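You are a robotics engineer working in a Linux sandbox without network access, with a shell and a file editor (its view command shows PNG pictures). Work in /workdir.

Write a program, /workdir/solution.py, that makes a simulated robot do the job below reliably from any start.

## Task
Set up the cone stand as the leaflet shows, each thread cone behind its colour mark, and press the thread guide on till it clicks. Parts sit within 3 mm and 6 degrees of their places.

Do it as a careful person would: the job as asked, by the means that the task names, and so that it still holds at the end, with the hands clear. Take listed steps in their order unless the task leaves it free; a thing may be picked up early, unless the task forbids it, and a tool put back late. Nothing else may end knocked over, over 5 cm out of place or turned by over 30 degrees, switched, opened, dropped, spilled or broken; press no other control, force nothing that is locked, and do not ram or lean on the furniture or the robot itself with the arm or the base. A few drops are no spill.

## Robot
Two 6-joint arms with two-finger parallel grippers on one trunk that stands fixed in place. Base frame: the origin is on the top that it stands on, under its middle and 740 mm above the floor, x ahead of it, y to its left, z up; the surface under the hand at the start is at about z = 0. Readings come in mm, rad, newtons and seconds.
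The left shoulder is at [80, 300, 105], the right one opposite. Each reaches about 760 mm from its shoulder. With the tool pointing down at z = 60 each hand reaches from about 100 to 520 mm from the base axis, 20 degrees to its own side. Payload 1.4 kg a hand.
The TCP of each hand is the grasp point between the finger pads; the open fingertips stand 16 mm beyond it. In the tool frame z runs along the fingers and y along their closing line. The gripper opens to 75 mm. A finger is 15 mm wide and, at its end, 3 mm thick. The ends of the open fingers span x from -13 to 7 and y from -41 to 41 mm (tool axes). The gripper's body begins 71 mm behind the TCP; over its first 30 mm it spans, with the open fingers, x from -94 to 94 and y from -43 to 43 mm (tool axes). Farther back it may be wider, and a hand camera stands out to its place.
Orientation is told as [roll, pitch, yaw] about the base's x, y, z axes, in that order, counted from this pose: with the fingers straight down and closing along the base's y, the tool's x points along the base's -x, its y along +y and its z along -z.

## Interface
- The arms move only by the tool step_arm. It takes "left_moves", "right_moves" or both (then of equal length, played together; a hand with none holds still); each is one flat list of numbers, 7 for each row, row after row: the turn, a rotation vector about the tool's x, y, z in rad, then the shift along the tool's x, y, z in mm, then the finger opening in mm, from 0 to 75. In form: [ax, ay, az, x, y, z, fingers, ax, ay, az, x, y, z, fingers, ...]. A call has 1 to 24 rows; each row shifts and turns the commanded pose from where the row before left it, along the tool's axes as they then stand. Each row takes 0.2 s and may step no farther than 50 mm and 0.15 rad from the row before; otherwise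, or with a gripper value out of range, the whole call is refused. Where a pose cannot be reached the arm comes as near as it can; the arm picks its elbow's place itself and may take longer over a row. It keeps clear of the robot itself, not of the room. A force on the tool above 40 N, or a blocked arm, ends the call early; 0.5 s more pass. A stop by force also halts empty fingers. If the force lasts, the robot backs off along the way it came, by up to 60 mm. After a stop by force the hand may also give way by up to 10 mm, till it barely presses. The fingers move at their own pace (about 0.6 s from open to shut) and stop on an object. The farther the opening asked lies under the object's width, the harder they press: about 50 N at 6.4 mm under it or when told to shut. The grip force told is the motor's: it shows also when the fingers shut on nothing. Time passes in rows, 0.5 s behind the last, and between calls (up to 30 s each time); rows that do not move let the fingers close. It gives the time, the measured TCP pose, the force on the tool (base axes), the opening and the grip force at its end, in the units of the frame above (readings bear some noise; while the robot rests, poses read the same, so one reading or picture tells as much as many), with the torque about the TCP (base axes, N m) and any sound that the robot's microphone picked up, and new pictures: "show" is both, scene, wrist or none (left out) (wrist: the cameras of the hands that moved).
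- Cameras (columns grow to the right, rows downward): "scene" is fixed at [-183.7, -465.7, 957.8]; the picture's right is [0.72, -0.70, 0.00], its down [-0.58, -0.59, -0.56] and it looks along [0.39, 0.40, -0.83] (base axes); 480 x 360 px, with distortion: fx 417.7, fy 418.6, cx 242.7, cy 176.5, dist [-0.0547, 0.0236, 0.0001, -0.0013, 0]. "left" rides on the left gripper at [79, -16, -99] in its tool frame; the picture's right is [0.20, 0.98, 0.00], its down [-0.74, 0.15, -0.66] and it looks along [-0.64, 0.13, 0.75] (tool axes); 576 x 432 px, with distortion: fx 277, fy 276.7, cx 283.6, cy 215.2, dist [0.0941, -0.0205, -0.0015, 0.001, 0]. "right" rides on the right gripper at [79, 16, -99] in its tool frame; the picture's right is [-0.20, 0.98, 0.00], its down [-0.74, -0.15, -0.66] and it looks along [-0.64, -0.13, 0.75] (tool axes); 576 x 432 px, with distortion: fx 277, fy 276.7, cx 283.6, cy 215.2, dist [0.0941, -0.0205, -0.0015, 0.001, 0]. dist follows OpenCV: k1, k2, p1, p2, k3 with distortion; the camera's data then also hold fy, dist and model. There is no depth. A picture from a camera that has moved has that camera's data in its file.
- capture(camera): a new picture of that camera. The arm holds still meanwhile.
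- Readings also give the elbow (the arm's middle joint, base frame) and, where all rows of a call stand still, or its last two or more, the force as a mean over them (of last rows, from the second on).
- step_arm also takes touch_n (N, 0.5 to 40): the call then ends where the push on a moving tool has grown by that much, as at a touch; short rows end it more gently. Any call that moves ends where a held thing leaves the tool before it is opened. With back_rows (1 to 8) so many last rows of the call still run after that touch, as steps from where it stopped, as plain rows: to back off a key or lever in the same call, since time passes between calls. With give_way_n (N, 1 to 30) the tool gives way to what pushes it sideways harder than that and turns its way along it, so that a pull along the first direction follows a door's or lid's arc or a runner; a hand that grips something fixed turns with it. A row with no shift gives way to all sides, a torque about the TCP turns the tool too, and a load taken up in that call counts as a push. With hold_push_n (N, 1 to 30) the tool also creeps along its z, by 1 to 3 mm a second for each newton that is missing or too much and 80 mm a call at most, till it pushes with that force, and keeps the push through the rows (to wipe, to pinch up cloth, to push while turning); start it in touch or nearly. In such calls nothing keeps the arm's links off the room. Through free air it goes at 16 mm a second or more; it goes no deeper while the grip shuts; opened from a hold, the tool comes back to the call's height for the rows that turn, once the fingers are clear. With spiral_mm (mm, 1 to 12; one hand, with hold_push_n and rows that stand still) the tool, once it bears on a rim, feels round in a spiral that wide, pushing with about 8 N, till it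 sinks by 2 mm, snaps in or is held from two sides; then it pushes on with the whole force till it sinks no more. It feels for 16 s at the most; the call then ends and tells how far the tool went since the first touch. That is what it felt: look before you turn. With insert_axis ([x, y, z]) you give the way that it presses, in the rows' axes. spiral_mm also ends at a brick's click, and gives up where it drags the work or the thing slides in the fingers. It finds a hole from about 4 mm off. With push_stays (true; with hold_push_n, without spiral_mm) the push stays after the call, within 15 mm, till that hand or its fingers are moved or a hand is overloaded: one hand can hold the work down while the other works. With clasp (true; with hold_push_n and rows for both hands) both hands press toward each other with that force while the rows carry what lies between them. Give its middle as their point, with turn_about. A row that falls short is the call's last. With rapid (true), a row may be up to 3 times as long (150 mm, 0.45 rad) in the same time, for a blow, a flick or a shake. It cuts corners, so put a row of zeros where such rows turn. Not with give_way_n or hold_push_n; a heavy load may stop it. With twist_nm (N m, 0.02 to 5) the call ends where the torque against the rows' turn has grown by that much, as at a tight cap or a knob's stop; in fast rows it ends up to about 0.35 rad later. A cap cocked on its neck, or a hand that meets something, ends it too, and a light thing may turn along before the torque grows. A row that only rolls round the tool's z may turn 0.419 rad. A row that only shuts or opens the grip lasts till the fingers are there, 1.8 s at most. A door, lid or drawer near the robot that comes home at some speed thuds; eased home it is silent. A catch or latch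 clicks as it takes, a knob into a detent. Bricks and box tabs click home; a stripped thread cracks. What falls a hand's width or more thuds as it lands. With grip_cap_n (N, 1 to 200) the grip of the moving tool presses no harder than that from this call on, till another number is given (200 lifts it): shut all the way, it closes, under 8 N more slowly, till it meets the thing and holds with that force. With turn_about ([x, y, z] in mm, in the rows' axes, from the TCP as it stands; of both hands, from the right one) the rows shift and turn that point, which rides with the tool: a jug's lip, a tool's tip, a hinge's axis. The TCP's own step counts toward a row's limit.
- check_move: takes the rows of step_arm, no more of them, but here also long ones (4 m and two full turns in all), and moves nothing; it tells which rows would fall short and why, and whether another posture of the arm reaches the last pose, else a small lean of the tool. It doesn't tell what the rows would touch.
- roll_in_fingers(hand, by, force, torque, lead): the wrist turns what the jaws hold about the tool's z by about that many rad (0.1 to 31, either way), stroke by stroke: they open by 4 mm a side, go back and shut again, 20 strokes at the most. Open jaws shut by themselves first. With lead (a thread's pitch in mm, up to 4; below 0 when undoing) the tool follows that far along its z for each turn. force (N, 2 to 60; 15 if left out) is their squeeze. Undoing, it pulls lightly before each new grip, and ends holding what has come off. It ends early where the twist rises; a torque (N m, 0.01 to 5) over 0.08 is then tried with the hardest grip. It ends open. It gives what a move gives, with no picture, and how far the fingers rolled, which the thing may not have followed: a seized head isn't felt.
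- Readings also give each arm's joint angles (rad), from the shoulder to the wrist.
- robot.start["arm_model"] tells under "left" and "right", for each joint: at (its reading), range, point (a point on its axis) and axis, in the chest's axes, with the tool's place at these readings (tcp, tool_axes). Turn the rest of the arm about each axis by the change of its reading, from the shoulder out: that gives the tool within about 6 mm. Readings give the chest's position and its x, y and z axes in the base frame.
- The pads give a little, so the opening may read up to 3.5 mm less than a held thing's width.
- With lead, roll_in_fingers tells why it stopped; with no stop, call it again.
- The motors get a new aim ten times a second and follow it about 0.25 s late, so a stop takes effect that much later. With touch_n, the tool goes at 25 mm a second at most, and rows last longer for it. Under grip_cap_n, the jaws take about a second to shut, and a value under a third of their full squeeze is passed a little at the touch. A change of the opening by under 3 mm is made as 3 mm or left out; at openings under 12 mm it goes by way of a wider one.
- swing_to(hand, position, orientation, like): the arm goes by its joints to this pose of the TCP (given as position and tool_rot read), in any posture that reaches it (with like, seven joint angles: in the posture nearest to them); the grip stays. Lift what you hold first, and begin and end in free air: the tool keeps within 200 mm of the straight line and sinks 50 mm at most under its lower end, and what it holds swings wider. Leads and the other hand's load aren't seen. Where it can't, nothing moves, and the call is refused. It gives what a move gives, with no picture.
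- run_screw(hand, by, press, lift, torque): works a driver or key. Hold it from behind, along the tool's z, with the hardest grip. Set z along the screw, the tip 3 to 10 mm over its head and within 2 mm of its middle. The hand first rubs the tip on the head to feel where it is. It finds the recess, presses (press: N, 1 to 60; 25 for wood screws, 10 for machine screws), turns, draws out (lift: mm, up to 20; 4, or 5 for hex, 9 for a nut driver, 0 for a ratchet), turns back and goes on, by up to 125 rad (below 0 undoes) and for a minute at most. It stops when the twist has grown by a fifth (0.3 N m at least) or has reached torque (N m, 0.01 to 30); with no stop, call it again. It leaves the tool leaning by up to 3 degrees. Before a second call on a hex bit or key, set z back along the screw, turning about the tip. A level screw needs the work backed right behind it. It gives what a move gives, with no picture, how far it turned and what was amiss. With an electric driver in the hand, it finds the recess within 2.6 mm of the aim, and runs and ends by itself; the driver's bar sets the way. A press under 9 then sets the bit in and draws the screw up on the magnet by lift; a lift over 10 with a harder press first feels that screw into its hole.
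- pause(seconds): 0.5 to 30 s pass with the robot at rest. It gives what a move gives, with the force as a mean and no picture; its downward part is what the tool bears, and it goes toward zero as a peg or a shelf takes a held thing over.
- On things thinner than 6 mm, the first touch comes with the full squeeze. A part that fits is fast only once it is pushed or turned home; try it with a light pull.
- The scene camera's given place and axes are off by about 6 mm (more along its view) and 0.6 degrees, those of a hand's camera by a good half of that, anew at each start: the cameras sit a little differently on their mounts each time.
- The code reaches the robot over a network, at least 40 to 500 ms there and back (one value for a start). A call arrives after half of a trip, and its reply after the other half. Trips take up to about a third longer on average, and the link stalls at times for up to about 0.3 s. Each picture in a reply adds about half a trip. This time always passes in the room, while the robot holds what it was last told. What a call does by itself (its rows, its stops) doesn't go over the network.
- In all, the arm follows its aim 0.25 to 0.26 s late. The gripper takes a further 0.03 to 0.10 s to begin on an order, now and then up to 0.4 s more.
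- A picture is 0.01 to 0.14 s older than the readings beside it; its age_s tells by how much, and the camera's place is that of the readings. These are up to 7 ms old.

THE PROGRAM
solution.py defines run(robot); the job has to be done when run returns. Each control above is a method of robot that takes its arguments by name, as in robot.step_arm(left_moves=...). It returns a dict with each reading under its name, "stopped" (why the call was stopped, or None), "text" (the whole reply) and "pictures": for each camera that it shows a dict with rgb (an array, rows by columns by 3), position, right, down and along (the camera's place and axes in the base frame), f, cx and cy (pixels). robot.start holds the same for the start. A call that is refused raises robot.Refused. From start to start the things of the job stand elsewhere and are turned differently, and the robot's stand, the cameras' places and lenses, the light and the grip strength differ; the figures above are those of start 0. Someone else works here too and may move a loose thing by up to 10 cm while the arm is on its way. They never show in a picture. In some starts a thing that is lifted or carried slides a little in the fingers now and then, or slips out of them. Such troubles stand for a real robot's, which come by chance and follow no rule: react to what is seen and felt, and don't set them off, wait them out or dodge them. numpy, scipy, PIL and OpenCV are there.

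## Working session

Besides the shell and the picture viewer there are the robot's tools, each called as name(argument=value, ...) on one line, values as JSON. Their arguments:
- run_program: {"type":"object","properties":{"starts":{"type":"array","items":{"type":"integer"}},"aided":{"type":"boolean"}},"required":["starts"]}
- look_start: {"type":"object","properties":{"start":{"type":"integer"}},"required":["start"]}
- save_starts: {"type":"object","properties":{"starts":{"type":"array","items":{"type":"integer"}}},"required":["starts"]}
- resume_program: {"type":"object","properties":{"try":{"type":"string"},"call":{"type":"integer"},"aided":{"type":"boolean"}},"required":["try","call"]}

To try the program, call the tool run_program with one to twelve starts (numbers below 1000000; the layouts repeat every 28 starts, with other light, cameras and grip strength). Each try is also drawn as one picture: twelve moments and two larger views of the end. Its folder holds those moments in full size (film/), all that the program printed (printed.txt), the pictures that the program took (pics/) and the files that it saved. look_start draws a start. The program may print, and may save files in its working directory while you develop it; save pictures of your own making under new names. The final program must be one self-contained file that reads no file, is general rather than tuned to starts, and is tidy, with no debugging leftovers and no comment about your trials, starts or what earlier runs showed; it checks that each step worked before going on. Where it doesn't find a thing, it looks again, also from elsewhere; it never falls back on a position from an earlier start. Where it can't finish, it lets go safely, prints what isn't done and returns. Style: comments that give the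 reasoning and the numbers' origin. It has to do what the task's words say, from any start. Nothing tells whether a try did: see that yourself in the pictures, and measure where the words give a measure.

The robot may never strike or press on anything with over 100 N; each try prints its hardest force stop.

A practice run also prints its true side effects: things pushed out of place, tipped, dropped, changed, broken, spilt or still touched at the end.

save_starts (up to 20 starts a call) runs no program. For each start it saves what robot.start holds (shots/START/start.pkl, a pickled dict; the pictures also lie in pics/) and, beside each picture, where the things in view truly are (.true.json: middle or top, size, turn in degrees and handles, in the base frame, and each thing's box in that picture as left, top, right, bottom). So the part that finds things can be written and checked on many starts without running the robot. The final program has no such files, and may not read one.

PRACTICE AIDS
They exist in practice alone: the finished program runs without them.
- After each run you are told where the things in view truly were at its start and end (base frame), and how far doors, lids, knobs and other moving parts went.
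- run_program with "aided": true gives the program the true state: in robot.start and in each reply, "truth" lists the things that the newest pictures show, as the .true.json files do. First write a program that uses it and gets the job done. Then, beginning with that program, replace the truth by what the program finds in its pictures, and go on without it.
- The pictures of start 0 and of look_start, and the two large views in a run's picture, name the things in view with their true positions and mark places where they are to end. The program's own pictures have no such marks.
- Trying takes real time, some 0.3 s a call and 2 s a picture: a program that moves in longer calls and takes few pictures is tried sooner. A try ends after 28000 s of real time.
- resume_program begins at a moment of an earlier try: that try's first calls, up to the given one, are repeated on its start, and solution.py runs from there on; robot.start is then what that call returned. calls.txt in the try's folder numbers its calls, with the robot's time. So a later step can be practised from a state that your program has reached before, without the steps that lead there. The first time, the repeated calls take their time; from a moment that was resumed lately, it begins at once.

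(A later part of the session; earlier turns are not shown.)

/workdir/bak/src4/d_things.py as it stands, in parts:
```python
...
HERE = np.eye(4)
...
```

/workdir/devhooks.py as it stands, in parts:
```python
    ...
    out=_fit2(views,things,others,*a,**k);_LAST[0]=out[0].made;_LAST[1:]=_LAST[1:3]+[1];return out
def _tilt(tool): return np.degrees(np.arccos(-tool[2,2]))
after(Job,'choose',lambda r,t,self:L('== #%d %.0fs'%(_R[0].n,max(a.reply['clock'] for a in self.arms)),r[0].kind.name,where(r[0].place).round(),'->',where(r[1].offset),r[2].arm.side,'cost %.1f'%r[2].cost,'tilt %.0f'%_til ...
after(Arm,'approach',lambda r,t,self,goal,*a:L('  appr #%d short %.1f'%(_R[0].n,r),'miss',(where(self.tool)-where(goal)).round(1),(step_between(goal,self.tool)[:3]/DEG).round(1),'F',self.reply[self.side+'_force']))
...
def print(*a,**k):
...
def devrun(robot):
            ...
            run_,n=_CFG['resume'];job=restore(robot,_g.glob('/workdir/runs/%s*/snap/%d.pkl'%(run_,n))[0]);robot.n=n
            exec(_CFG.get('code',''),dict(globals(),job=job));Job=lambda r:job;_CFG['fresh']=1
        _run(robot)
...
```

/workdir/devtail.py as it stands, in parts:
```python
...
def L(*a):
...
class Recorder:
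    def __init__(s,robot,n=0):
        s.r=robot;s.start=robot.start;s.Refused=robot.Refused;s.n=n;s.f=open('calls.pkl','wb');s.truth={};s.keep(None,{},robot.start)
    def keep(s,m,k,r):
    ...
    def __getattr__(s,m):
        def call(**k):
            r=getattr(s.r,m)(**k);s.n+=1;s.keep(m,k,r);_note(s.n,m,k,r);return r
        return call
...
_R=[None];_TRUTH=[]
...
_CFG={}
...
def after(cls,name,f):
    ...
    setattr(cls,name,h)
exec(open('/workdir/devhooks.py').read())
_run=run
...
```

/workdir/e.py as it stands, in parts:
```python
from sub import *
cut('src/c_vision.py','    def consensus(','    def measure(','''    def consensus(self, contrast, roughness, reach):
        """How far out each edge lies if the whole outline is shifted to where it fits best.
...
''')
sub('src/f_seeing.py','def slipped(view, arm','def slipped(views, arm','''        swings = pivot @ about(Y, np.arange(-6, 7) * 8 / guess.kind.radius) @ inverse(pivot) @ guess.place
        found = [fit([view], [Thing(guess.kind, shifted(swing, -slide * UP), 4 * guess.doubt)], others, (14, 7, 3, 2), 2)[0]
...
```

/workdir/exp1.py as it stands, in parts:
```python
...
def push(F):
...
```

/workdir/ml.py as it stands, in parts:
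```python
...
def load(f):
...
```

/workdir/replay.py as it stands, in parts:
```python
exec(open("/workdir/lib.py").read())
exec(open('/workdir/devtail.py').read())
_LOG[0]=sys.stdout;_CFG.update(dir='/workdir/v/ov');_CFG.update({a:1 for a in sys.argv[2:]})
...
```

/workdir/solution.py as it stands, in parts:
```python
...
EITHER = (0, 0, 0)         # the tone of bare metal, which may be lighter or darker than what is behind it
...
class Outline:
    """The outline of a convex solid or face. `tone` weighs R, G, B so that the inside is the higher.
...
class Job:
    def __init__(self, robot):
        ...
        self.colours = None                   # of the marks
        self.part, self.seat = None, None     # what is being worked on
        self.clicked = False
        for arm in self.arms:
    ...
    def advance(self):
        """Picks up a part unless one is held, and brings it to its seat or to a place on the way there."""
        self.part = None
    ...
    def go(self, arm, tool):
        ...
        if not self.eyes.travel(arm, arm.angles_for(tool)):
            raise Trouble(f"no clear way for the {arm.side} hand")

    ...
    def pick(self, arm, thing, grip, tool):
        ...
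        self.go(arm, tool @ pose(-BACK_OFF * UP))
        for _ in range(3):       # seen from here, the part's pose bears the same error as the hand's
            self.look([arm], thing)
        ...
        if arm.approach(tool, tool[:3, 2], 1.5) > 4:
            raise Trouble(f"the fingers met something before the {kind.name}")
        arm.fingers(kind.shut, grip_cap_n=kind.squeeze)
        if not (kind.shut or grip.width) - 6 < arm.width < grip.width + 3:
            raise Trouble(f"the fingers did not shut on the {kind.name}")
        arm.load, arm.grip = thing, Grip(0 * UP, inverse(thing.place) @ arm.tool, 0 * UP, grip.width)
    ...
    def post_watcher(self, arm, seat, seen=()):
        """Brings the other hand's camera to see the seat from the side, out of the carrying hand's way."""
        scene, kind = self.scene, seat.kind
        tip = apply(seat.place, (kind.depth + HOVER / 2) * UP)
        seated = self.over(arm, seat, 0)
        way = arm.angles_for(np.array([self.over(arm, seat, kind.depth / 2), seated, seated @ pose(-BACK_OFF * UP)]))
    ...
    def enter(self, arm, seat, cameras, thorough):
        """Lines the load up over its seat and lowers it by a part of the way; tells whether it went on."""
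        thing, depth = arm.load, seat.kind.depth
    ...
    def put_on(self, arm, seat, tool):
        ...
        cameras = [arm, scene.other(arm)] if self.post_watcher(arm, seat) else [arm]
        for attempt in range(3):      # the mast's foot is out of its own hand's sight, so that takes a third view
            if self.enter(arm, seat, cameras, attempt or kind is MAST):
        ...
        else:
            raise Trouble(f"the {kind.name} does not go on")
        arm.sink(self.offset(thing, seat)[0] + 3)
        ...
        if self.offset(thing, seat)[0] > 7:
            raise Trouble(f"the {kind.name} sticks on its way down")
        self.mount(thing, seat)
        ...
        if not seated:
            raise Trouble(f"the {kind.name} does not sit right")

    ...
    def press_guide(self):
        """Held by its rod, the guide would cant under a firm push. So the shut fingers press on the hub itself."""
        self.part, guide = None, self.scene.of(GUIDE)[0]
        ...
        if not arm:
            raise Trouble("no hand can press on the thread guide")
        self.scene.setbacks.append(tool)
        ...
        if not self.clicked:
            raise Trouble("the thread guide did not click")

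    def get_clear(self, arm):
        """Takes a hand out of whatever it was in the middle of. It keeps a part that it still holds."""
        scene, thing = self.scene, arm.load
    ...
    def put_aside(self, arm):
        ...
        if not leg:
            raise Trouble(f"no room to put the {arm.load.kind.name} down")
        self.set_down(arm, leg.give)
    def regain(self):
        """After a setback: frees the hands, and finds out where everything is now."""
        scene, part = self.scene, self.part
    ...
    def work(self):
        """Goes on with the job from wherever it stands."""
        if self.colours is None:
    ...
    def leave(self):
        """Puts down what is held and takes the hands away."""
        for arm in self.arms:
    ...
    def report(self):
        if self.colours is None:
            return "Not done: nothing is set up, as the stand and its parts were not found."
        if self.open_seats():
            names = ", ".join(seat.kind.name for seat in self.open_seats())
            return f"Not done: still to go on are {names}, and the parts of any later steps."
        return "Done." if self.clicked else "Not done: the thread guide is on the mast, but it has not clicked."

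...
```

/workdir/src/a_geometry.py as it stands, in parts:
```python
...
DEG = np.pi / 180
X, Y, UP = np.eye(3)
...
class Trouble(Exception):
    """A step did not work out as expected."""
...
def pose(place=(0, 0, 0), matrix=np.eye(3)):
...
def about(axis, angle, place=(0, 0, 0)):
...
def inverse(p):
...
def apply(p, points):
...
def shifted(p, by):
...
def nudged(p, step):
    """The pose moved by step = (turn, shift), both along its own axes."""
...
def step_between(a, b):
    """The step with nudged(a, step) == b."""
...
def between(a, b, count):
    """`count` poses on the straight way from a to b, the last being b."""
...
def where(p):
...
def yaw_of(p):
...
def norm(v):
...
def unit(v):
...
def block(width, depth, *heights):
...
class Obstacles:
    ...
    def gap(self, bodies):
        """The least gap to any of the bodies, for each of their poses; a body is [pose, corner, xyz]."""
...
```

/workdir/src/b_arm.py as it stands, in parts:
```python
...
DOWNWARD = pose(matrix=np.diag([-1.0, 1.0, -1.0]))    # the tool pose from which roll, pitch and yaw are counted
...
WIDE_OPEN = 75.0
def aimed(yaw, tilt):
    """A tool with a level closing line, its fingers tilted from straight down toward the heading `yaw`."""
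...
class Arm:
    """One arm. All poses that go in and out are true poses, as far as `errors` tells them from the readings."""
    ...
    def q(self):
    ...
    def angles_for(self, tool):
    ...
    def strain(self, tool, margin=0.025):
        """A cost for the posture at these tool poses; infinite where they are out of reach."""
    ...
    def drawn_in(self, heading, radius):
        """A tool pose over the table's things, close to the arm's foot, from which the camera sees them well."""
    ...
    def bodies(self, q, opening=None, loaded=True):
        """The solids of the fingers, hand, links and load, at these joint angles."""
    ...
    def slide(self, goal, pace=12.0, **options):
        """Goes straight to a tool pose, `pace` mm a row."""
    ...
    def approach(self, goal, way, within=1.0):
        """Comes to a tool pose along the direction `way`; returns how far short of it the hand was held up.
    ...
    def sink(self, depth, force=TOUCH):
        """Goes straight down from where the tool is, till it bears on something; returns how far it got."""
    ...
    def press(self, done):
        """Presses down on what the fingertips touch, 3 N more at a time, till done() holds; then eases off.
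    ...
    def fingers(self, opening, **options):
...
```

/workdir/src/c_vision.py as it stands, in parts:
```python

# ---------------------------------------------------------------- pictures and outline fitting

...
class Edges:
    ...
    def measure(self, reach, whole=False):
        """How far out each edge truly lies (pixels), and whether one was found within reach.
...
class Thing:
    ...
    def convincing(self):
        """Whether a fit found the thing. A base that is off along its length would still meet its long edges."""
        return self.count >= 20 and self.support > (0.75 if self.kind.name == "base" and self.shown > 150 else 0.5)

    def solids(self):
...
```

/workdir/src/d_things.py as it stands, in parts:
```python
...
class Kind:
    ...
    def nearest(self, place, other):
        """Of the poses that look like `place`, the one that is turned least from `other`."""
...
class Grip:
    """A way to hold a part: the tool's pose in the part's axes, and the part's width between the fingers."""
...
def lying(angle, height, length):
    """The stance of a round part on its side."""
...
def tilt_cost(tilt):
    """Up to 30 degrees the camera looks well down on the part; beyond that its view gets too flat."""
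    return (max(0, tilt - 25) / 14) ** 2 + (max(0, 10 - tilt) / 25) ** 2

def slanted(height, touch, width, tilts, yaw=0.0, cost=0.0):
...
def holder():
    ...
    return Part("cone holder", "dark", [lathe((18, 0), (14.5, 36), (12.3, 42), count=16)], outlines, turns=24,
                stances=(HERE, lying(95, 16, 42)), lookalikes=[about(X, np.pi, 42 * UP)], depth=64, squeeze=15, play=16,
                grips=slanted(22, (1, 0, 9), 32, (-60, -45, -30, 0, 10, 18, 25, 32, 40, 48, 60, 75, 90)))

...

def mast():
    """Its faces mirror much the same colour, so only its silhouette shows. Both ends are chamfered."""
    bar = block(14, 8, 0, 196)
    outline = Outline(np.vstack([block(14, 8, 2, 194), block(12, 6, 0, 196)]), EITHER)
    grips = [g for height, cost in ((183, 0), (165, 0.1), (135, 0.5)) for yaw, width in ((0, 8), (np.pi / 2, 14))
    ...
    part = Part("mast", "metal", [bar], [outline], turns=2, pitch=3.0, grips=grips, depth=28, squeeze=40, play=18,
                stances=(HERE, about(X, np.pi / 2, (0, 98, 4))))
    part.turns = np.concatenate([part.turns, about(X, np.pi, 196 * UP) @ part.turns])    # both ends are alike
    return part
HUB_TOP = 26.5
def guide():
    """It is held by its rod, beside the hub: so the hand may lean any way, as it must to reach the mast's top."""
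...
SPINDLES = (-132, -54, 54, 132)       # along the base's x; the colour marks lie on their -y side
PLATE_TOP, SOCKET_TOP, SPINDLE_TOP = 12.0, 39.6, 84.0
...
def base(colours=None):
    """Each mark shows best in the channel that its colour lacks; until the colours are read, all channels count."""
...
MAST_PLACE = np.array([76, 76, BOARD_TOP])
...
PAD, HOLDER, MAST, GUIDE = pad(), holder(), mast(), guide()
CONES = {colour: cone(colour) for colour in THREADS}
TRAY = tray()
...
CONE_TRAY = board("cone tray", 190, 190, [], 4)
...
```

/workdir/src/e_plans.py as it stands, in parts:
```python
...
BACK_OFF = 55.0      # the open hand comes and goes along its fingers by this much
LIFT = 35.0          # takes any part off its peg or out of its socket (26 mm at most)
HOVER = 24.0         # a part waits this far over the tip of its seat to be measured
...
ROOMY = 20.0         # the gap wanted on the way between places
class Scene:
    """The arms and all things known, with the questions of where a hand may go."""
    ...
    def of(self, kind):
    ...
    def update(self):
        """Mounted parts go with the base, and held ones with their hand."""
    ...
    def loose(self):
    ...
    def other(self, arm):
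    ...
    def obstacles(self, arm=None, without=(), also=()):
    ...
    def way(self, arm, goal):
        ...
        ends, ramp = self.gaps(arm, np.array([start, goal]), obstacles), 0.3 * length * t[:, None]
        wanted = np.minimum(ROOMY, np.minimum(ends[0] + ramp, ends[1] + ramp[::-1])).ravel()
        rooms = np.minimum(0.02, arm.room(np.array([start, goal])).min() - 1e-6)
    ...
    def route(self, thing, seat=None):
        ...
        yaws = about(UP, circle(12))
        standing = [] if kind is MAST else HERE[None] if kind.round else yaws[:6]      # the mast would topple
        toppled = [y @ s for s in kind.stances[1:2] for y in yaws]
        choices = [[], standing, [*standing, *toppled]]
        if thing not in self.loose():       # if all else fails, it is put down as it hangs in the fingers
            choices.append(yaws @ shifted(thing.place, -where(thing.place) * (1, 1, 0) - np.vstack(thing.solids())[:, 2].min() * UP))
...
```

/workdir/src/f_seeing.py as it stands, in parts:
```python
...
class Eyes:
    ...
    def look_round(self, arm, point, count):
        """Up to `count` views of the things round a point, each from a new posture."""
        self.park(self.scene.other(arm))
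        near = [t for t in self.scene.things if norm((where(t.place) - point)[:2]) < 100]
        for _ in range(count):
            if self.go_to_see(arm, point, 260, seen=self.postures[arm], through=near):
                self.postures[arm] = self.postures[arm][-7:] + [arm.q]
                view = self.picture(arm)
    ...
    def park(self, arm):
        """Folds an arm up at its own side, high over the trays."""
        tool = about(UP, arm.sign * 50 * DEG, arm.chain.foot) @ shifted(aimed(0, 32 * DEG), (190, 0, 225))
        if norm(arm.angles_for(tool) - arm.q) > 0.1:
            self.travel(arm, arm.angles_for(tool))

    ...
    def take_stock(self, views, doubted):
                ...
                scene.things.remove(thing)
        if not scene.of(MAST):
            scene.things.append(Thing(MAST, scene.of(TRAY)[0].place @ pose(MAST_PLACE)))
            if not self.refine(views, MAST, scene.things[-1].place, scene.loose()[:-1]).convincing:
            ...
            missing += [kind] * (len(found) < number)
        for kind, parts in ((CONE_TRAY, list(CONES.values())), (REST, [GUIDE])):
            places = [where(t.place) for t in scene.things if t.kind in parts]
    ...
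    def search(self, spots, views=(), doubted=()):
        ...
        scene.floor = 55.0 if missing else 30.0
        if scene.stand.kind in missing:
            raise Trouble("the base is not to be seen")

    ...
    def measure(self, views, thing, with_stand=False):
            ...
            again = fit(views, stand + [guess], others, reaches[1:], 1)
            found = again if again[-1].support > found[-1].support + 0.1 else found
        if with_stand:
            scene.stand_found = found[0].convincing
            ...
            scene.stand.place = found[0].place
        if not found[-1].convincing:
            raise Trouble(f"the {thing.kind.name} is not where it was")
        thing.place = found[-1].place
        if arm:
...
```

```bash
cd /workdir && grep -h '^real' runs/023_*/dev.log; wc -l m.txt; grep 'SLIPFIT\|FAIL' m.txt | cut -c1-190; python3 - <<'E'
import re,collections,numpy as np
d=collections.defaultdict(list)
for l in open('m.txt'):
    v=re.search(r' v(\d) ',l).group(1)
    ms=re.findall(r'(\w+) d\[.*?\] [\d.]+deg s([\d.]+) n(\d+)',l)
    for n,s,c in ms: d[n,v,len(ms)].append(float(s))
for k,v in sorted(d.items()): print(k,len(v),np.percentile(v,[0,5,25,50,100]).round(2))
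E
```

```text
real 5927 s cpu 387 s calls 952
real 1670 s cpu 116 s calls 585
real 1455 s cpu 109 s calls 512
real 1677 s cpu 133 s calls 562
real 1778 s cpu 125 s calls 647
real 1934 s cpu 162 s calls 657
425 m.txt
0  see #568 v2 base d[ 1.7  0.3 -0. ] 1.0deg s0.71 n140 | guide d[ 0.1  0.4 -0.2] 0.1deg s0.65 n103 rel [  0.9   0.6 231.1] [0.7 0.7]  FAIL
2  see #433 v1 mast d[ -0.2  -7.9 -11.9] 3.7deg s0.76 n44 at [412.7  76.3  31. ]  SLIPFIT
5  see #345 v1 cone d[  2.7  -0.6 -30. ] 1.1deg s0.77 n80 at [ 391.6 -394.     9.5]  SLIPFIT
6  see #102 v2 base d[ 0.  -0.6 -0.4] 0.3deg s0.94 n235 | pad d[-0.8 -0.7  2.1] 17.1deg s0.83 n47 rel [-134.4    0.5   80.1] [-14.7   6.6]  SLIPFIT
6  see #111 v3 base d[ 0.4  0.  -0. ] 0.1deg s0.93 n382 | pad d[ 0.  -0.1  0. ] 0.2deg s0.48 n51 rel [-133.3   -0.3  107.2] [-0.4 -1.5]  FAIL SLIPFIT
6  see #143 v2 base d[-0.3  0.2  0.8] 0.2deg s0.93 n302 | pad d[ 2.4 -2.7 -6.9] 9.6deg s0.91 n87 rel [-131.2    0.    86.4] [ 7.5 -5.4]  SLIPFIT
6  see #146 v2 base d[-0.4  0.   0.5] 0.3deg s0.94 n292 | pad d[ 0.8 -4.  -1. ] 18.2deg s0.51 n49 rel [-126.9    0.7  105.5] [  5.9 -16.9]  FAIL SLIPFIT
6  see #249 v2 base d[-0.4 -0.3 -0.7] 0.3deg s0.93 n299 | pad d[-0.7 -3.8 -4.6] 61.7deg s0.61 n38 rel [-129.3   -0.7   68. ] [-49.4   9.8]  SLIPFIT
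6  see #322 v1 pad d[ 0.3 -4.   4.1] 35.8deg s1.00 n21 at [270.7 -69.3  46.1]  SLIPFIT
6  see #379 v2 base d[-0.4  0.2 -0.2] 0.1deg s0.95 n406 | pad d[-2.1 -2.2  3.4] 10.7deg s0.71 n58 rel [-52.1  -2.3  76. ] [-5.   9.2]  SLIPFIT
9  see #281 v2 base d[1.  0.5 0.3] 0.2deg s0.92 n378 | holder d[-0.  -0.3  0.1] 0.7deg s0.54 n37 rel [-52.7   0.4  67.3] [-0.5 -0.3]  SLIPFIT
9  see #309 v2 base d[ 0.1  0.5 -0.6] 0.2deg s0.84 n164 | holder d[-4.   4.  -0.3] 9.6deg s0.65 n43 rel [-133.2   -1.1   75.3] [4.7 6.5]  SLIPFIT
9  see #578 v1 base d[1.5 0.4 0.8] 0.4deg s0.93 n165 | guide d[ 2.7 -2.8  5. ] 15.8deg s0.71 n61 rel [ -8.4  -3.2 238.3] [ -9.8 -13.2]  SLIPFIT
('base', '1', 2) 32 [0.83 0.87 0.9  0.93 0.98]
('base', '2', 2) 207 [0.71 0.83 0.89 0.93 0.98]
('base', '3', 2) 6 [0.78 0.78 0.8  0.84 0.93]
('cone', '1', 1) 50 [0.61 0.66 0.72 0.88 1.  ]
('cone', '1', 2) 3 [0.72 0.72 0.73 0.74 0.96]
('cone', '2', 2) 70 [0.66 0.66 0.71 0.76 0.98]
('guide', '1', 1) 17 [0.53 0.6  0.73 0.79 0.92]
('guide', '1', 2) 14 [0.68 0.69 0.72 0.76 0.81]
('guide', '2', 2) 4 [0.65 0.66 0.71 0.76 0.79]
('holder', '1', 1) 49 [0.69 0.73 0.78 0.84 0.96]
('holder', '1', 2) 6 [0.68 0.69 0.71 0.72 0.77]
('holder', '2', 2) 42 [0.54 0.63 0.68 0.76 0.89]
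('mast', '1', 1) 12 [0.73 0.74 0.76 0.78 1.  ]
('mast', '1', 2) 3 [0.89 0.89 0.89 0.89 0.92]
('mast', '2', 2) 15 [0.63 0.64 0.74 0.84 0.96]
('mast', '3', 2) 5 [0.79 0.8  0.86 0.87 0.9 ]
('pad', '1', 1) 52 [0.57 0.68 0.82 0.94 1.  ]
('pad', '1', 2) 6 [0.83 0.84 0.87 0.94 1.  ]
('pad', '2', 2) 76 [0.51 0.64 0.81 0.9  1.  ]
('pad', '3', 2) 1 [0.48 0.48 0.48 0.48 0.48]
```

```bash
cd /workdir && grep -v '^  see\|^  appr\|^  watcher\|^  grip\|^  sink\|^    ' runs/023_start5/dev.log | cut -c1-200 | tail -42; cat lg.sh lib.py setexp.py
```

```text
survey #64 38 sightings cost 55 mounts 0.97 1.00 [-0.9 -0.3 -1.1  0.3  1.2  0.4] [-2.1 -0.7  0.9  2.7 -2.2 -1.1]
stock #64 19 views 10s missing []
== #64 245s felt pad [271. 220.  12.] -> [132.   0.  12.] right cost 1.3 tilt 31  0.1s
  #78 r 7r [263.8 236.9  47. ] F [0.5, 1.8, 0.3] w 47.8 4.9  stopped in row 1 (right hand): the held thing left the tool; the commanded pose is now the measured one
== #103 343s felt pad [271. 145.  13.] -> [54.  0. 12.] left cost 1.0 tilt 23  0.1s
== #133 414s felt pad [273. 297.  13.] -> [-54.   0.  12.] left cost 0.9 tilt 23  0.1s
== #164 486s felt pad [353. 293.  13.] -> [-132.    0.   12.] left cost 0.9 tilt 12  0.1s
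== #194 554s cone holder [348. 219.   8.] -> [132.   0.  20.] left cost 1.8 tilt 40  0.1s
== #218 615s cone holder [348. 144.   6.] -> [54.  0. 20.] left cost 0.1 tilt 26  0.2s
== #245 673s cone holder [402. 187.   7.] -> [-54.   0.  20.] left cost 2.3 tilt 40  0.2s
!! #270 Setback: the cone holder is not where it was
stock #286 3 views 1s missing []
== #286 779s cone holder [186. 448. 197.] -> [-54.   0.  20.] left cost 0.1 tilt 32  0.1s
== #303 826s cone holder [462. 337.   6.] -> [-132.    0.   20.] left cost 0.0 tilt 18  0.1s
== #332 895s yellow thread cone [ 393. -395.    8.] -> [-132.    0.   20.] right cost 0.0 tilt 25  0.1s
!! #345 Setback: the yellow thread cone is not where it was
  #351 r 13r [228.3 -25.8 182.9] F [1.4, 1.5, 1.2] w 17.8 0.1  stopped in row 5 (right hand): the held thing left the tool; the commanded pose is now the measured one
!! #351 Setback: the right arm stopped in row 5 (right hand): the held thing left the tool; the commanded pose is now the measured one
stock #380 7 views 1s missing []
== #380 1032s green thread cone [ 266. -440.    8.] -> [-54.   0.  20.] right cost 0.0 tilt 18  4.0s
== #410 1100s red thread cone [ 353. -481.    8.] -> [54.  0. 20.] right cost 0.0 tilt 18  3.1s
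== #440 1174s blue thread cone [ 305. -352.    9.] -> [132.   0.  20.] right cost 0.0 tilt 17  3.6s
== #469 1244s yellow thread cone [247. -44.  42.] -> [-132.    0.   20.] right cost 9.1 tilt 45 RELAY [ 103. -152.   58.] 3.3s
== #500 1321s mast [424. 141.   7.] -> [ 0.  0. 12.] left cost 0.9 tilt 40  0.1s
!! #519 Setback: the base is not where it was
stock #532 3 views 1s missing []
== #532 1411s mast [169. 429.  83.] -> [ 0.  0. 12.] left cost 2.2 tilt 31  0.1s
!! #538 Setback: the base is not where it was
stock #552 3 views 0s missing []
== #552 1478s mast [171. 423.  82.] -> [ 0.  0. 12.] left cost 4.2 tilt 31  2.0s
!! #558 Setback: the base is not where it was
  #562 l 24r [219.1  11.4 343.5] F [-0.7, -1.0, 2.3] w 0.0 43.7  stopped in row 12 (left hand): the held thing left the tool; the commanded pose is now the measured one heard: thud, thud
!! #562 Setback: the left arm stopped in row 12 (left hand): the held thing left the tool; the commanded pose is now the measured one
limit reached
real 1677 s cpu 133 s calls 562
#!/bin/bash
# lg.sh RUN FROM TO : log lines between two call numbers
awk -v a=$2 -v b=${3:-99999} '{if(match($0,/#[0-9]+/)) n=substr($0,RSTART+1,RLENGTH-1)+0} n>=a&&n<=b' runs/$1*/dev.log | grep -v '^    \|^  File' | sed 's/  */ /g;s/\[ /[/g;s/; the commanded pose.*//' | cut -c1-${W:-170}
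import glob,pickle,json,sys,time
for _f in sorted(glob.glob('/workdir/src/*.py')): exec(compile(open(_f).read(),_f,'exec'))
np.set_printoptions(suppress=True,precision=2,linewidth=180)
import json,sys
d={"resume":[sys.argv[1],int(sys.argv[2])],"draw":1}
for a in sys.argv[3:]:
    if a.endswith('.py'): d['code']=open('/workdir/'+a).read()
    else: k,v=a.split('=');d[k]=int(v)
json.dump(d,open('/workdir/devcfg.json','w'))
```

```bash
cd /workdir && cat > src/g_job.py <<'E'


# ---------------------------------------------------------------- the job

class Seat(namedtuple("Seat", "kind stand offset")):
    """Where a kind of part belongs on the base."""

    @property
    def place(self):
        return self.stand.place @ self.offset

    def miss(self, thing):
        """How far a part is above this seat, beside it, and turned from it."""
        step = step_between(self.place, self.kind.nearest(thing.place, self.place))
        return step[5], norm(step[3:5]), norm(step[:3])

    def over(self, arm, height):
        """The tool pose that holds the arm's load this high over the seat."""
        return self.kind.nearest(self.place @ pose(height * UP), arm.tool @ inverse(arm.grip.tool)) @ arm.grip.tool

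    def take(self, thing):
        thing.place = self.kind.nearest(self.place, thing.place) if self.kind.round else self.place
        thing.seat = inverse(self.stand.place) @ thing.place


class Job:
    def __init__(self, robot):
        self.arms = [Arm(robot, side) for side in ("left", "right")]
        self.scene = Scene(self.arms)
        self.eyes = Eyes(robot, self.scene)
        self.colours = None       # of the marks
        self.part = None          # the one being worked on
        for arm in self.arms:
            self.eyes.measure_mount(arm, robot.start["pictures"][arm.side])

    @property
    def carrier(self):
        return next((arm for arm in self.arms if arm.load), None)

    @property
    def clicked(self):
        return any(sound in arm.heard for arm in self.arms for sound in ("click", "snap"))

    def prepare(self):
        for arm in self.arms:      # straight up from between whatever is near, then back toward the shoulder
            arm.slide(shifted(aimed(yaw_of(arm.tool @ DOWNWARD), 15 * DEG), where(arm.tool) * (1, 1, 0) + 175 * UP))
            arm.slide(arm.drawn_in(arm.q[0], 170), 25)
        views = self.eyes.survey()
        self.colours = self.eyes.read_marks(views)
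        self.scene.stand.kind = base(self.colours)
        self.eyes.search([], views[3:])

    def open_seats(self):
        """The empty seats of the first of the leaflet's steps that is not done."""
        on_pad, on_mast = PLATE_TOP + 8, PLATE_TOP + 196 - GUIDE.depth
        steps = [[(PAD, u, PLATE_TOP) for u in SPINDLES], [(HOLDER, u, on_pad) for u in SPINDLES],
                 [(CONES[colour], u, on_pad) for colour, u in zip(self.colours, SPINDLES)],
                 [(MAST, 0, PLATE_TOP)], [(GUIDE, 0, on_mast)]]
        self.scene.update()
        for step in steps:
            empty = [Seat(kind, self.scene.stand, pose((u, 0, z))) for kind, u, z in step
                     if not any(t.seat is not None and abs(t.seat[0, 3] - u) < 1 for t in self.scene.of(kind))]
            if empty:
                return empty
        return []

    def choose(self, things):
        """One of these parts and a seat for it, with the first leg of its route; None if no part has one.

        Far seats come first, so that no hand has to reach over mounted parts; near parts, for the same reason.
        """
        pairs, best = [(thing, seat) for seat in self.open_seats() for thing in things if thing.kind is seat.kind], None
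        stock = sum(where(thing.place) / len(pairs) for thing, _ in pairs)
        for thing, seat in sorted(pairs, key=lambda pair: (-norm(where(pair[1].place) - stock), where(pair[0].place)[0])):
            leg = self.scene.route(thing, seat.place)
            if leg and (best is None or leg.cost < best[2].cost):
                best = thing, seat, leg
            if best and (best[2].last or best[2].cost < 2 * RELAY_COST):
                break
        return best

    def advance(self):
        """Picks up a part unless one is held, and brings it to its seat or to a place on the way there."""
        scene = self.scene
        if not self.carrier:
            self.part, free = None, [t for t in scene.things if isinstance(t.kind, Part) and t.seat is None]
            plate = Obstacles([apply(scene.stand.place, block(344, 96, 0, 100))])
            in_the_way = [t for t in free if plate.gap([s[None] for s in t.solids()])[0] < 0]
            self.part, _, leg = self.choose(in_the_way) or self.choose(free) or (None, None, None)
            if not leg:
                raise Trouble(f"no {self.open_seats()[0].kind.name} is to be seen that can be brought to its place")
            scene.setbacks.append(leg.take)      # till it has turned out otherwise
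            self.pick(leg.arm, self.part, leg.grip, leg.take)
            scene.setbacks.pop()
        _, seat, leg = self.choose([self.part]) or (None, None, scene.route(self.part))
        if not leg:
            raise Trouble(f"no room to put the {self.part.kind.name} down")
        scene.setbacks.append(leg.give)
        if leg.last:
            self.put_on(leg.arm, seat, leg.give)
        else:
            self.set_down(leg.arm, leg.give)
            self.look([leg.arm], self.part)
        scene.setbacks.pop()

    def go(self, arm, tool):
        self.eyes.park(self.scene.other(arm))
        if not self.eyes.travel(arm, arm.angles_for(tool)):
            raise Trouble(f"no clear way for the {arm.side} hand")

    def look(self, arms, thing, with_stand=False):
        return self.eyes.measure([self.eyes.picture(arm) for arm in arms], thing, with_stand)

    def lift_off(self, arm):
        """Raises a load till it is clear of any spindle, peg or socket."""
        self.scene.update()
        thing, rise = arm.load, LIFT + 5 - np.vstack(arm.load.solids())[:, 2].min()
        for above, beside, _ in (seat.miss(thing) for seat in self.open_seats() if seat.kind is thing.kind):
            rise = max(rise, thing.kind.depth + HOVER - above) if beside < 25 else rise
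        if rise > 5:
            arm.slide(shifted(arm.tool, rise * UP), 5)

    def pick(self, arm, thing, grip, tool):
        kind = thing.kind
        arm.fingers(grip.width + kind.play)
        self.go(arm, tool @ pose(-BACK_OFF * UP))
        for _ in range(3):       # seen from here, the part's pose bears the same error as the hand's
            self.look([arm], thing)
            thing.place = kind.nearest(thing.place, tool @ inverse(grip.tool))
            tool = thing.place @ grip.tool
            if norm(where(tool @ pose(-BACK_OFF * UP)) - where(arm.tool)) < 7:
                break
            arm.slide(tool @ pose(-BACK_OFF * UP))
        if arm.approach(tool, tool[:3, 2], 1.5) > 4:
            raise Trouble(f"the fingers met something before the {kind.name}")
        arm.fingers(kind.shut, grip_cap_n=kind.squeeze)
        if not (kind.shut or grip.width) - 6 < arm.width < grip.width + 3:
            raise Trouble(f"the fingers did not shut on the {kind.name}")
        # The fingers centre the part and set it square between them; what they missed by otherwise stays.
        taken = nudged(grip.tool, step_between(tool, arm.tool) * (0, 1, 0, 1, 0, 1))
        arm.load, arm.grip = thing, Grip(0 * UP, taken, 0 * UP, grip.width)
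        self.lift_off(arm)
        if kind is not MAST:      # its own hand's camera sees too little of the mast
            self.look([arm], thing)
        if norm(where(arm.grip.tool) - where(taken)) > 13:      # it would not stay in the fingers for long
            arm.sink(np.vstack(thing.solids())[:, 2].min() + 5)
            self.release(arm)
            raise Trouble(f"the {kind.name} slid in the fingers")

    def post_watcher(self, arm, seat, seen=()):
        """Brings the other hand's camera to see the seat from the side, out of the carrying hand's way.

        Where the cones hide the socket, a view of the mast above them still tells where its foot is.
        """
        watcher, kind = self.scene.other(arm), seat.kind
        tip, seated = apply(seat.place, (kind.depth + HOVER / 2) * UP), seat.over(arm, 0)
        way = arm.angles_for(np.array([seat.over(arm, kind.depth / 2), seated, seated @ pose(-BACK_OFF * UP)]))
        wishes = dict(seen=seen, also=[solid for body in arm.bodies(way, loaded=False) for solid in body], steep=0.45,
                      across=unit((tip - where((watcher if seen else arm).camera)) * (1, 1, 0)))
        aims = ((0, 200), (70, 200)) if kind is MAST else ((0, 150),)
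        return any(self.eyes.go_to_see(watcher, tip + higher * UP, distance, **wishes) for higher, distance in aims)

    def enter(self, arm, seat, cameras, thorough):
        """Lines the load up over its seat and lowers it by a part of the way; tells whether it went on."""
        thing, depth = arm.load, seat.kind.depth
        for _ in range(3):
            self.look(cameras, thing, True)
            miss = step_between(arm.tool, seat.over(arm, depth + HOVER))
            if norm(miss[3:]) < 8 and norm(miss[:3]) < 2.5 * DEG:
                break
            if norm(miss[3:]) > 30 or norm(miss[:3]) > 12 * DEG:       # more than the room kept round the hand allows for
                raise Trouble(f"the {thing.kind.name} is far off its line")
            arm.slide(seat.over(arm, depth + HOVER), 4)
        arm.approach(seat.over(arm, depth + 13), -UP, 0.8)      # the joints' slack is then taken up as it will stay
        views = [self.eyes.picture(camera) for camera in cameras]
        if thorough and len(cameras) > 1 and self.post_watcher(arm, seat, [cameras[1].q]):
            views.append(self.eyes.picture(cameras[1]))
        self.eyes.measure(views, thing, True)
        arm.approach(seat.over(arm, depth + 3), -UP, 0.6)
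        arm.sink((where(arm.tool) - where(seat.over(arm, depth - 14)))[2])
        above, beside, turned = seat.miss(self.look(cameras, thing, True))
        return above < depth - 6 and beside < 4.5 and turned < 10 * DEG

    def put_on(self, arm, seat, tool):
        scene, thing, kind = self.scene, arm.load, seat.kind
        self.go(arm, shifted(tool, (kind.depth + HOVER) * UP))
        cameras = [arm, scene.other(arm)] if self.post_watcher(arm, seat) else [arm]
        for each in self.arms:      # only a click from now on counts
            each.heard = ""
        for attempt in range(3):      # the mast's foot is out of its own hand's sight, so that takes a third view
            if self.enter(arm, seat, cameras, attempt or kind is MAST):
                break
            self.lift_off(arm)
        else:
            raise Trouble(f"the {kind.name} does not go on")
        arm.sink(seat.miss(thing)[0] + 3)
        scene.update()
        if seat.miss(thing)[0] > 7:
            raise Trouble(f"the {kind.name} sticks on its way down")
        seat.take(thing)
        self.release(arm)
        if kind is HOLDER:
            if not self.eyes.fills([self.eyes.picture(arm)], thing):
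                raise Trouble("the cone holder is not on its pad")
            return
        found = self.look(cameras, thing, True)
        if np.any(np.abs(seat.miss(found)) > (5, 5, 6 * DEG)):      # the task's limits, and 2 mm for the pictures' error
            thing.seat, thing.place = None, found.place
            raise Trouble(f"the {kind.name} does not sit right")

    def set_down(self, arm, tool):
        self.go(arm, shifted(tool, LIFT * UP))
        if not arm.approach(shifted(tool, 10 * UP), -UP, 3.0):
            arm.sink((where(arm.tool) - where(tool))[2] + 8)
        self.release(arm)

    def release(self, arm):
        self.scene.update()
        opening = arm.grip.width + arm.load.kind.play
        arm.load = None
        arm.fingers(opening)
        arm.slide(arm.tool @ pose(-BACK_OFF * UP), 8)

    def press_guide(self):
        """Held by its rod, the guide would cant under a firm push. So the shut fingers press on the hub itself."""
        self.part = guide = self.scene.of(GUIDE)[0]
        top = apply(guide.place, HUB_TOP * UP)
        arm, tool = self.scene.pressing(top) or (None, None)
        if not arm:
            raise Trouble("no hand can press on the thread guide")
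        self.scene.setbacks.append(tool)
        arm.fingers(40)
        self.go(arm, shifted(tool, BACK_OFF * UP))
        tool = shifted(tool, apply(self.look([arm], guide).place, HUB_TOP * UP) - top)
        arm.fingers(0)
        arm.approach(shifted(tool, 4 * UP), -UP)
        arm.sink(16, 7)
        arm.press(lambda: self.clicked)
        arm.slide(shifted(arm.tool, BACK_OFF * UP))
        if not self.clicked:
            raise Trouble("the thread guide did not click")

    def get_clear(self, arm):
        """Takes a hand out of whatever it was in the middle of. It keeps a part that it still holds."""
        scene, thing = self.scene, arm.load
        arm.fingers(arm.opening)
        if thing and arm.holding:
            return self.lift_off(arm)
        if thing:
            scene.update()
            for seat in (seat for seat in self.open_seats() if seat.kind is thing.kind):
                above, beside, _ = seat.miss(thing)
                if beside < 8 and above < thing.kind.depth + 2 * HOVER:      # it may have dropped into place
                    seat.take(thing)
            if thing.seat is None:
                scene.things.remove(thing)
        arm.load, obstacles = None, scene.obstacles(arm)
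        if arm.opening < WIDE_OPEN and (thing or arm.holding):
            arm.fingers(max(arm.width, arm.grip.width if thing else 0) + 12)
        if obstacles.gap(arm.bodies(arm.q[None]))[0] < 15 or thing:
            ways = [between(arm.tool, shifted(arm.tool, BACK_OFF * way), 4) for way in (-arm.tool[:3, 2], UP)]
            ways = [way for way in ways if np.isfinite(arm.strain(way[-1], 0))]
            if ways:
                arm.slide(max(ways, key=lambda way: obstacles.gap(arm.bodies(arm.angles_for(way))).sum())[-1], 8)

    def put_aside(self, arm):
        leg = self.scene.route(arm.load)
        if not leg:
            raise Trouble(f"no room to put the {arm.load.kind.name} down")
        self.set_down(arm, leg.give)

    def regain(self):
        """After a setback: frees the hands, and finds out where everything is now."""
        scene, part = self.scene, self.part
        for arm in self.arms:
            self.get_clear(arm)
        if self.carrier and part.kind is not MAST:
            try:
                self.look([self.carrier], part)
            except Trouble:       # it has turned in the fingers
                self.put_aside(self.carrier)
        if self.carrier and scene.stand_found:
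            return
        spots = [where(t.place) * (1, 1, 0) for t in (scene.stand, None if self.carrier else part) if t]
        self.eyes.search(spots, doubted=[part])
        for seat in self.open_seats():
            for thing in scene.of(seat.kind):
                if thing.seat is None and thing in scene.loose() and np.all(np.abs(seat.miss(thing)) < (7, 7, 10 * DEG)):
                    seat.take(thing)

    def work(self):
        """Goes on with the job from wherever it stands."""
        if self.colours is None:
            self.prepare()
        else:
            self.regain()
        while self.open_seats():
            self.advance()
        if not self.clicked:
            self.press_guide()

    def leave(self):
        """Puts down what is held and takes the hands away."""
        for arm in self.arms:
            self.get_clear(arm)
            if arm.load:
                self.put_aside(arm)
        for arm in self.arms:
            self.eyes.park(arm)
            arm.fingers(WIDE_OPEN)

    def report(self):
        if self.colours is None:
            return "Not done: nothing is set up, as the stand and its parts were not found."
        if self.open_seats():
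            names = ", ".join(seat.kind.name for seat in self.open_seats())
            return f"Not done: still to go on are {names}, and the parts of any later steps."
        return "Done." if self.clicked else "Not done: the thread guide is on the mast, but it has not clicked."


def run(robot):
    job = Job(robot)
    for task, tries in ((job.work, 20), (job.leave, 3)):
        for _ in range(tries):
            try:
                task()
                break
            except (Trouble, robot.Refused) as trouble:
                print("Setback:", trouble)
    print(job.report())
E
cat sub.py; python3 - <<'E'
exec(open('sub.py').read())
sub('src/c_vision.py','''        """Whether a fit found the thing. A base that is off along its length would still meet its long edges."""
        return self.count >= 20 and self.support > (0.75 if self.kind.name == "base" and self.shown > 150 else 0.5)
''','''        """Whether a fit found the thing. A base that is off along its length would still meet its long edges."""
        return self.count >= 20 and self.support > (0.66 if self.kind.name == "base" and self.shown > 150 else 0.5)
''')
sub('src/f_seeing.py','''            found = again if again[-1].support > found[-1].support + 0.1 else found
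''','''            found = again if again[-1].support > max(found[-1].support + 0.15, 0.67) else found
''','''        if not found[-1].convincing:
            raise Trouble(f"the {thing.kind.name} is not where it was")
''','''        if not (found[-1].convincing or (arm and found[-1].support > 0.4)):       # the fingers feel that a load is there
            raise Trouble(f"the {thing.kind.name} is not where it was")
''','''        self.park(self.scene.other(arm))
        near = [t for t in self.scene.things if norm((where(t.place) - point)[:2]) < 100]
        for _ in range(count):
''','''        near = [t for t in self.scene.things if norm((where(t.place) - point)[:2]) < 100]
        for _ in range(0 if arm.load else count):
            self.park(self.scene.other(arm))
''','''        """Folds an arm up at its own side, high over the trays."""
''','''        """Folds an arm up at its own side, high over the trays. An arm with a load stays where it is."""
''','''        if norm(arm.angles_for(tool) - arm.q) > 0.1:
''','''        if not arm.load and norm(arm.angles_for(tool) - arm.q) > 0.1:
''','''        if scene.stand.kind in missing:
            raise''','''        scene.stand_found = scene.stand.kind not in missing
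        if not scene.stand_found:
            raise''')
sub('src/e_plans.py','''        wanted = np.minimum(ROOMY, np''','''        if ends[1, 0] < -3:
            return None
        wanted = np.minimum(ROOMY, np''')
sub('src/d_things.py','''stances=(HERE, lying(95, 16, 42)), lookalikes=[about(X, np.pi, 42 * UP)], depth=64, squeeze=15, play=16,
                grips=slanted(22, (1, 0, 9), 32, (-60, -45, -30, 0, 10, 18, 25, 32, 40, 48, 60, 75, 90)))''','''stances=(HERE, lying(95, 16, 42)), lookalikes=[about(X, np.pi, 42 * UP)], depth=64, squeeze=15, play=16,
                grips=slanted(22, (1, 0, 9), 32, (-60, -45, -30, 0, 10, 18, 25, 32, 40, 48, 60, 75, 90, 135, 150)))''',
'''    return (max(0, tilt - 25) / 14) ** 2 + (max(0, 10 - tilt) / 25) ** 2''','''    return (np.clip(tilt - 25, 0, 65) / 14) ** 2 + (max(0, 10 - tilt) / 25) ** 2''')
sub('devhooks.py',"after(Job,'choose',lambda r,t,self:L('== #%d %.0fs'","after(Job,'choose',lambda r,t,self,things:None if not things else L('  NO ROUTE',[x.kind.name for x in things][:3]) if r is None else None if self.carrier and r[2].last else L('== #%d %.0fs'")
E
python3 build.py
```

```text
def sub(p,*pairs):
    p='/workdir/'+p;s=open(p).read()
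    for a,b in zip(pairs[::2],pairs[1::2]):
        assert s.count(a)==1,(p,a,s.count(a))
        s=s.replace(a,b)
    open(p,'w').write(s)
def cut(p,a,b,new):
    p='/workdir/'+p;s=open(p).read();i=s.index(a);j=s.index(b,i+1) if b else len(s)
    open(p,'w').write(s[:i]+new+s[j:])
2026 lines
```

```bash
cd /workdir && python3 - <<'E'
exec(open('sub.py').read())
cut('src/f_seeing.py','''        if not scene.of(MAST):
''','''        for kind, parts in ((CONE_TRAY''','''        aloft = {MAST: [scene.of(TRAY)[0].place @ pose(MAST_PLACE), scene.stand.place @ pose(PLATE_TOP * UP)],
                 GUIDE: [t.place @ pose((MAST_LENGTH - GUIDE.depth) * UP) for t in scene.of(MAST) if t.seat is not None]}
        for kind in (PAD, HOLDER, *CONES.values(), GUIDE, MAST):
            number = (len(SPINDLES) if kind in (PAD, HOLDER) else 1) - len(scene.of(kind))
            if number:
                found = [self.refine(views, kind, place, scene.loose()) for place in aloft.get(kind, ())]
                found = [t for t in found if t.support > 0.75 and t.count > 35][:1] or self.detect(views, kind, number, scene.loose())
                scene.things += found
                missing += [kind] * (len(found) < number)
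''')
sub('src/d_things.py','''def mast():
''','''MAST_LENGTH = 196.0


def mast():
''','''    bar = block(14, 8, 0, 196)
    outline = Outline(np.vstack([block(14, 8, 2, 194), block(12, 6, 0, 196)]), EITHER)''','''    bar = block(14, 8, 0, MAST_LENGTH)
    outline = Outline(np.vstack([block(14, 8, 2, MAST_LENGTH - 2), block(12, 6, 0, MAST_LENGTH)]), EITHER)''',
'''stances=(HERE, about(X, np.pi / 2, (0, 98, 4))))
    part.turns = np.concatenate([part.turns, about(X, np.pi, 196 * UP) @ part.turns])''','''stances=[about(X, np.pi / 2, (0, MAST_LENGTH / 2, 4))], levels=(4,))
    part.turns = np.concatenate([part.turns, about(X, np.pi, MAST_LENGTH * UP) @ part.turns])''')
sub('src/e_plans.py','''        standing = [] if kind is MAST else HERE[None] if kind.round else yaws[:6]      # the mast would topple
        toppled = [y @ s for s in kind.stances[1:2] for y in yaws]
        choices = [[], standing, [*standing, *toppled]]
''','''        usual = kind.stances[:1] if kind.round else yaws[:6] @ kind.stances[0]
        choices = [[], usual, [*usual, *(y @ s for s in kind.stances[1:2] for y in yaws)]]
''')
sub('src/g_job.py','''        self.part = None          # the one being worked on
''','''        self.part, self.seat = None, None     # what is being worked on
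''','''        self.colours = None       # of the marks''','''        self.colours = None                   # of the marks''',
'''PLATE_TOP + 196 - GUIDE.depth''','''PLATE_TOP + MAST_LENGTH - GUIDE.depth''',
'''            self.part, _, leg = self.choose(in_the_way)''','''            self.part, self.seat, leg = self.choose(in_the_way)''',
'''        _, seat, leg = self.choose([self.part]) or (None, None, scene.route(self.part))
''','''        leg = scene.route(self.part, self.seat.place) or scene.route(self.part)
''','''self.put_on(leg.arm, seat, leg.give)''','''self.put_on(leg.arm, self.seat, leg.give)''',
'''            for seat in (seat for seat in self.open_seats() if seat.kind is thing.kind):
                above, beside, _ = seat.miss(thing)
                if beside < 8 and above < thing.kind.depth + 2 * HOVER:      # it may have dropped into place
                    seat.take(thing)
            if thing.seat is None:
                scene.things.remove(thing)
''','''            above, beside, _ = self.seat.miss(thing)
            if beside < 8 and above < thing.kind.depth + 2 * HOVER:      # it may have dropped into place
                self.seat.take(thing)
            else:
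                scene.things.remove(thing)
''')
sub('devhooks.py',"None if self.carrier and r[2].last else ","",
"exec(_CFG.get('code',''),dict(globals(),job=job));Job=lambda r:job;_CFG['fresh']=1","_CFG['fresh']=1;exec(_CFG.get('code',''),dict(globals(),job=job,robot=robot));Job=lambda r:job",
"def _tilt(tool)","after(Job,'set_down',lambda r,t,self,arm,tool:L('  set down #%d'%_R[0].n,where(tool).round()))\ndef _tilt(tool)")
sub('devtail.py',"            r=getattr(s.r,m)(**k);","            if _tm.time()-s.t0>_CFG.get('secs',3000): raise Enough\n            r=getattr(s.r,m)(**k);","s.r=robot;s.start","s.t0=_tm.time();s.r=robot;s.start")
E
python3 build.py; python3 -m pyflakes solution.py 2>&1 | head; cat replay.py; grep -n "self.sight\|def rest" src/*.py | head -3
```

```text
2027 lines
python3.13: No module named pyflakes
exec(open("/workdir/lib.py").read())
exec(open('/workdir/devtail.py').read())
_LOG[0]=sys.stdout;_CFG.update(dir='/workdir/v/ov');_CFG.update({a:1 for a in sys.argv[2:]})
_R[0]=Replayer(glob.glob('/workdir/runs/'+sys.argv[1]+'*')[0])
if _os.path.exists(_R[0].run+'/cfg.json'): _CFG.update({k:v for k,v in _js.load(open(_R[0].run+'/cfg.json')).items() if k in('resume','code','limit','most')})
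if __name__=='__main__': devrun(_R[0])
src/f_seeing.py:21:        self.arms, self.sightings, self.cuts, self.cost = arms, [], set(), 0.0
src/f_seeing.py:26:        self.sightings.append((view.arm, view.reading, landmark, inverse(view.camera) @ seen.place, weight))
src/f_seeing.py:29:            options = [self.solve(self.cuts | {k}) for k, s in enumerate(self.sightings) if s[2] is landmark]
```

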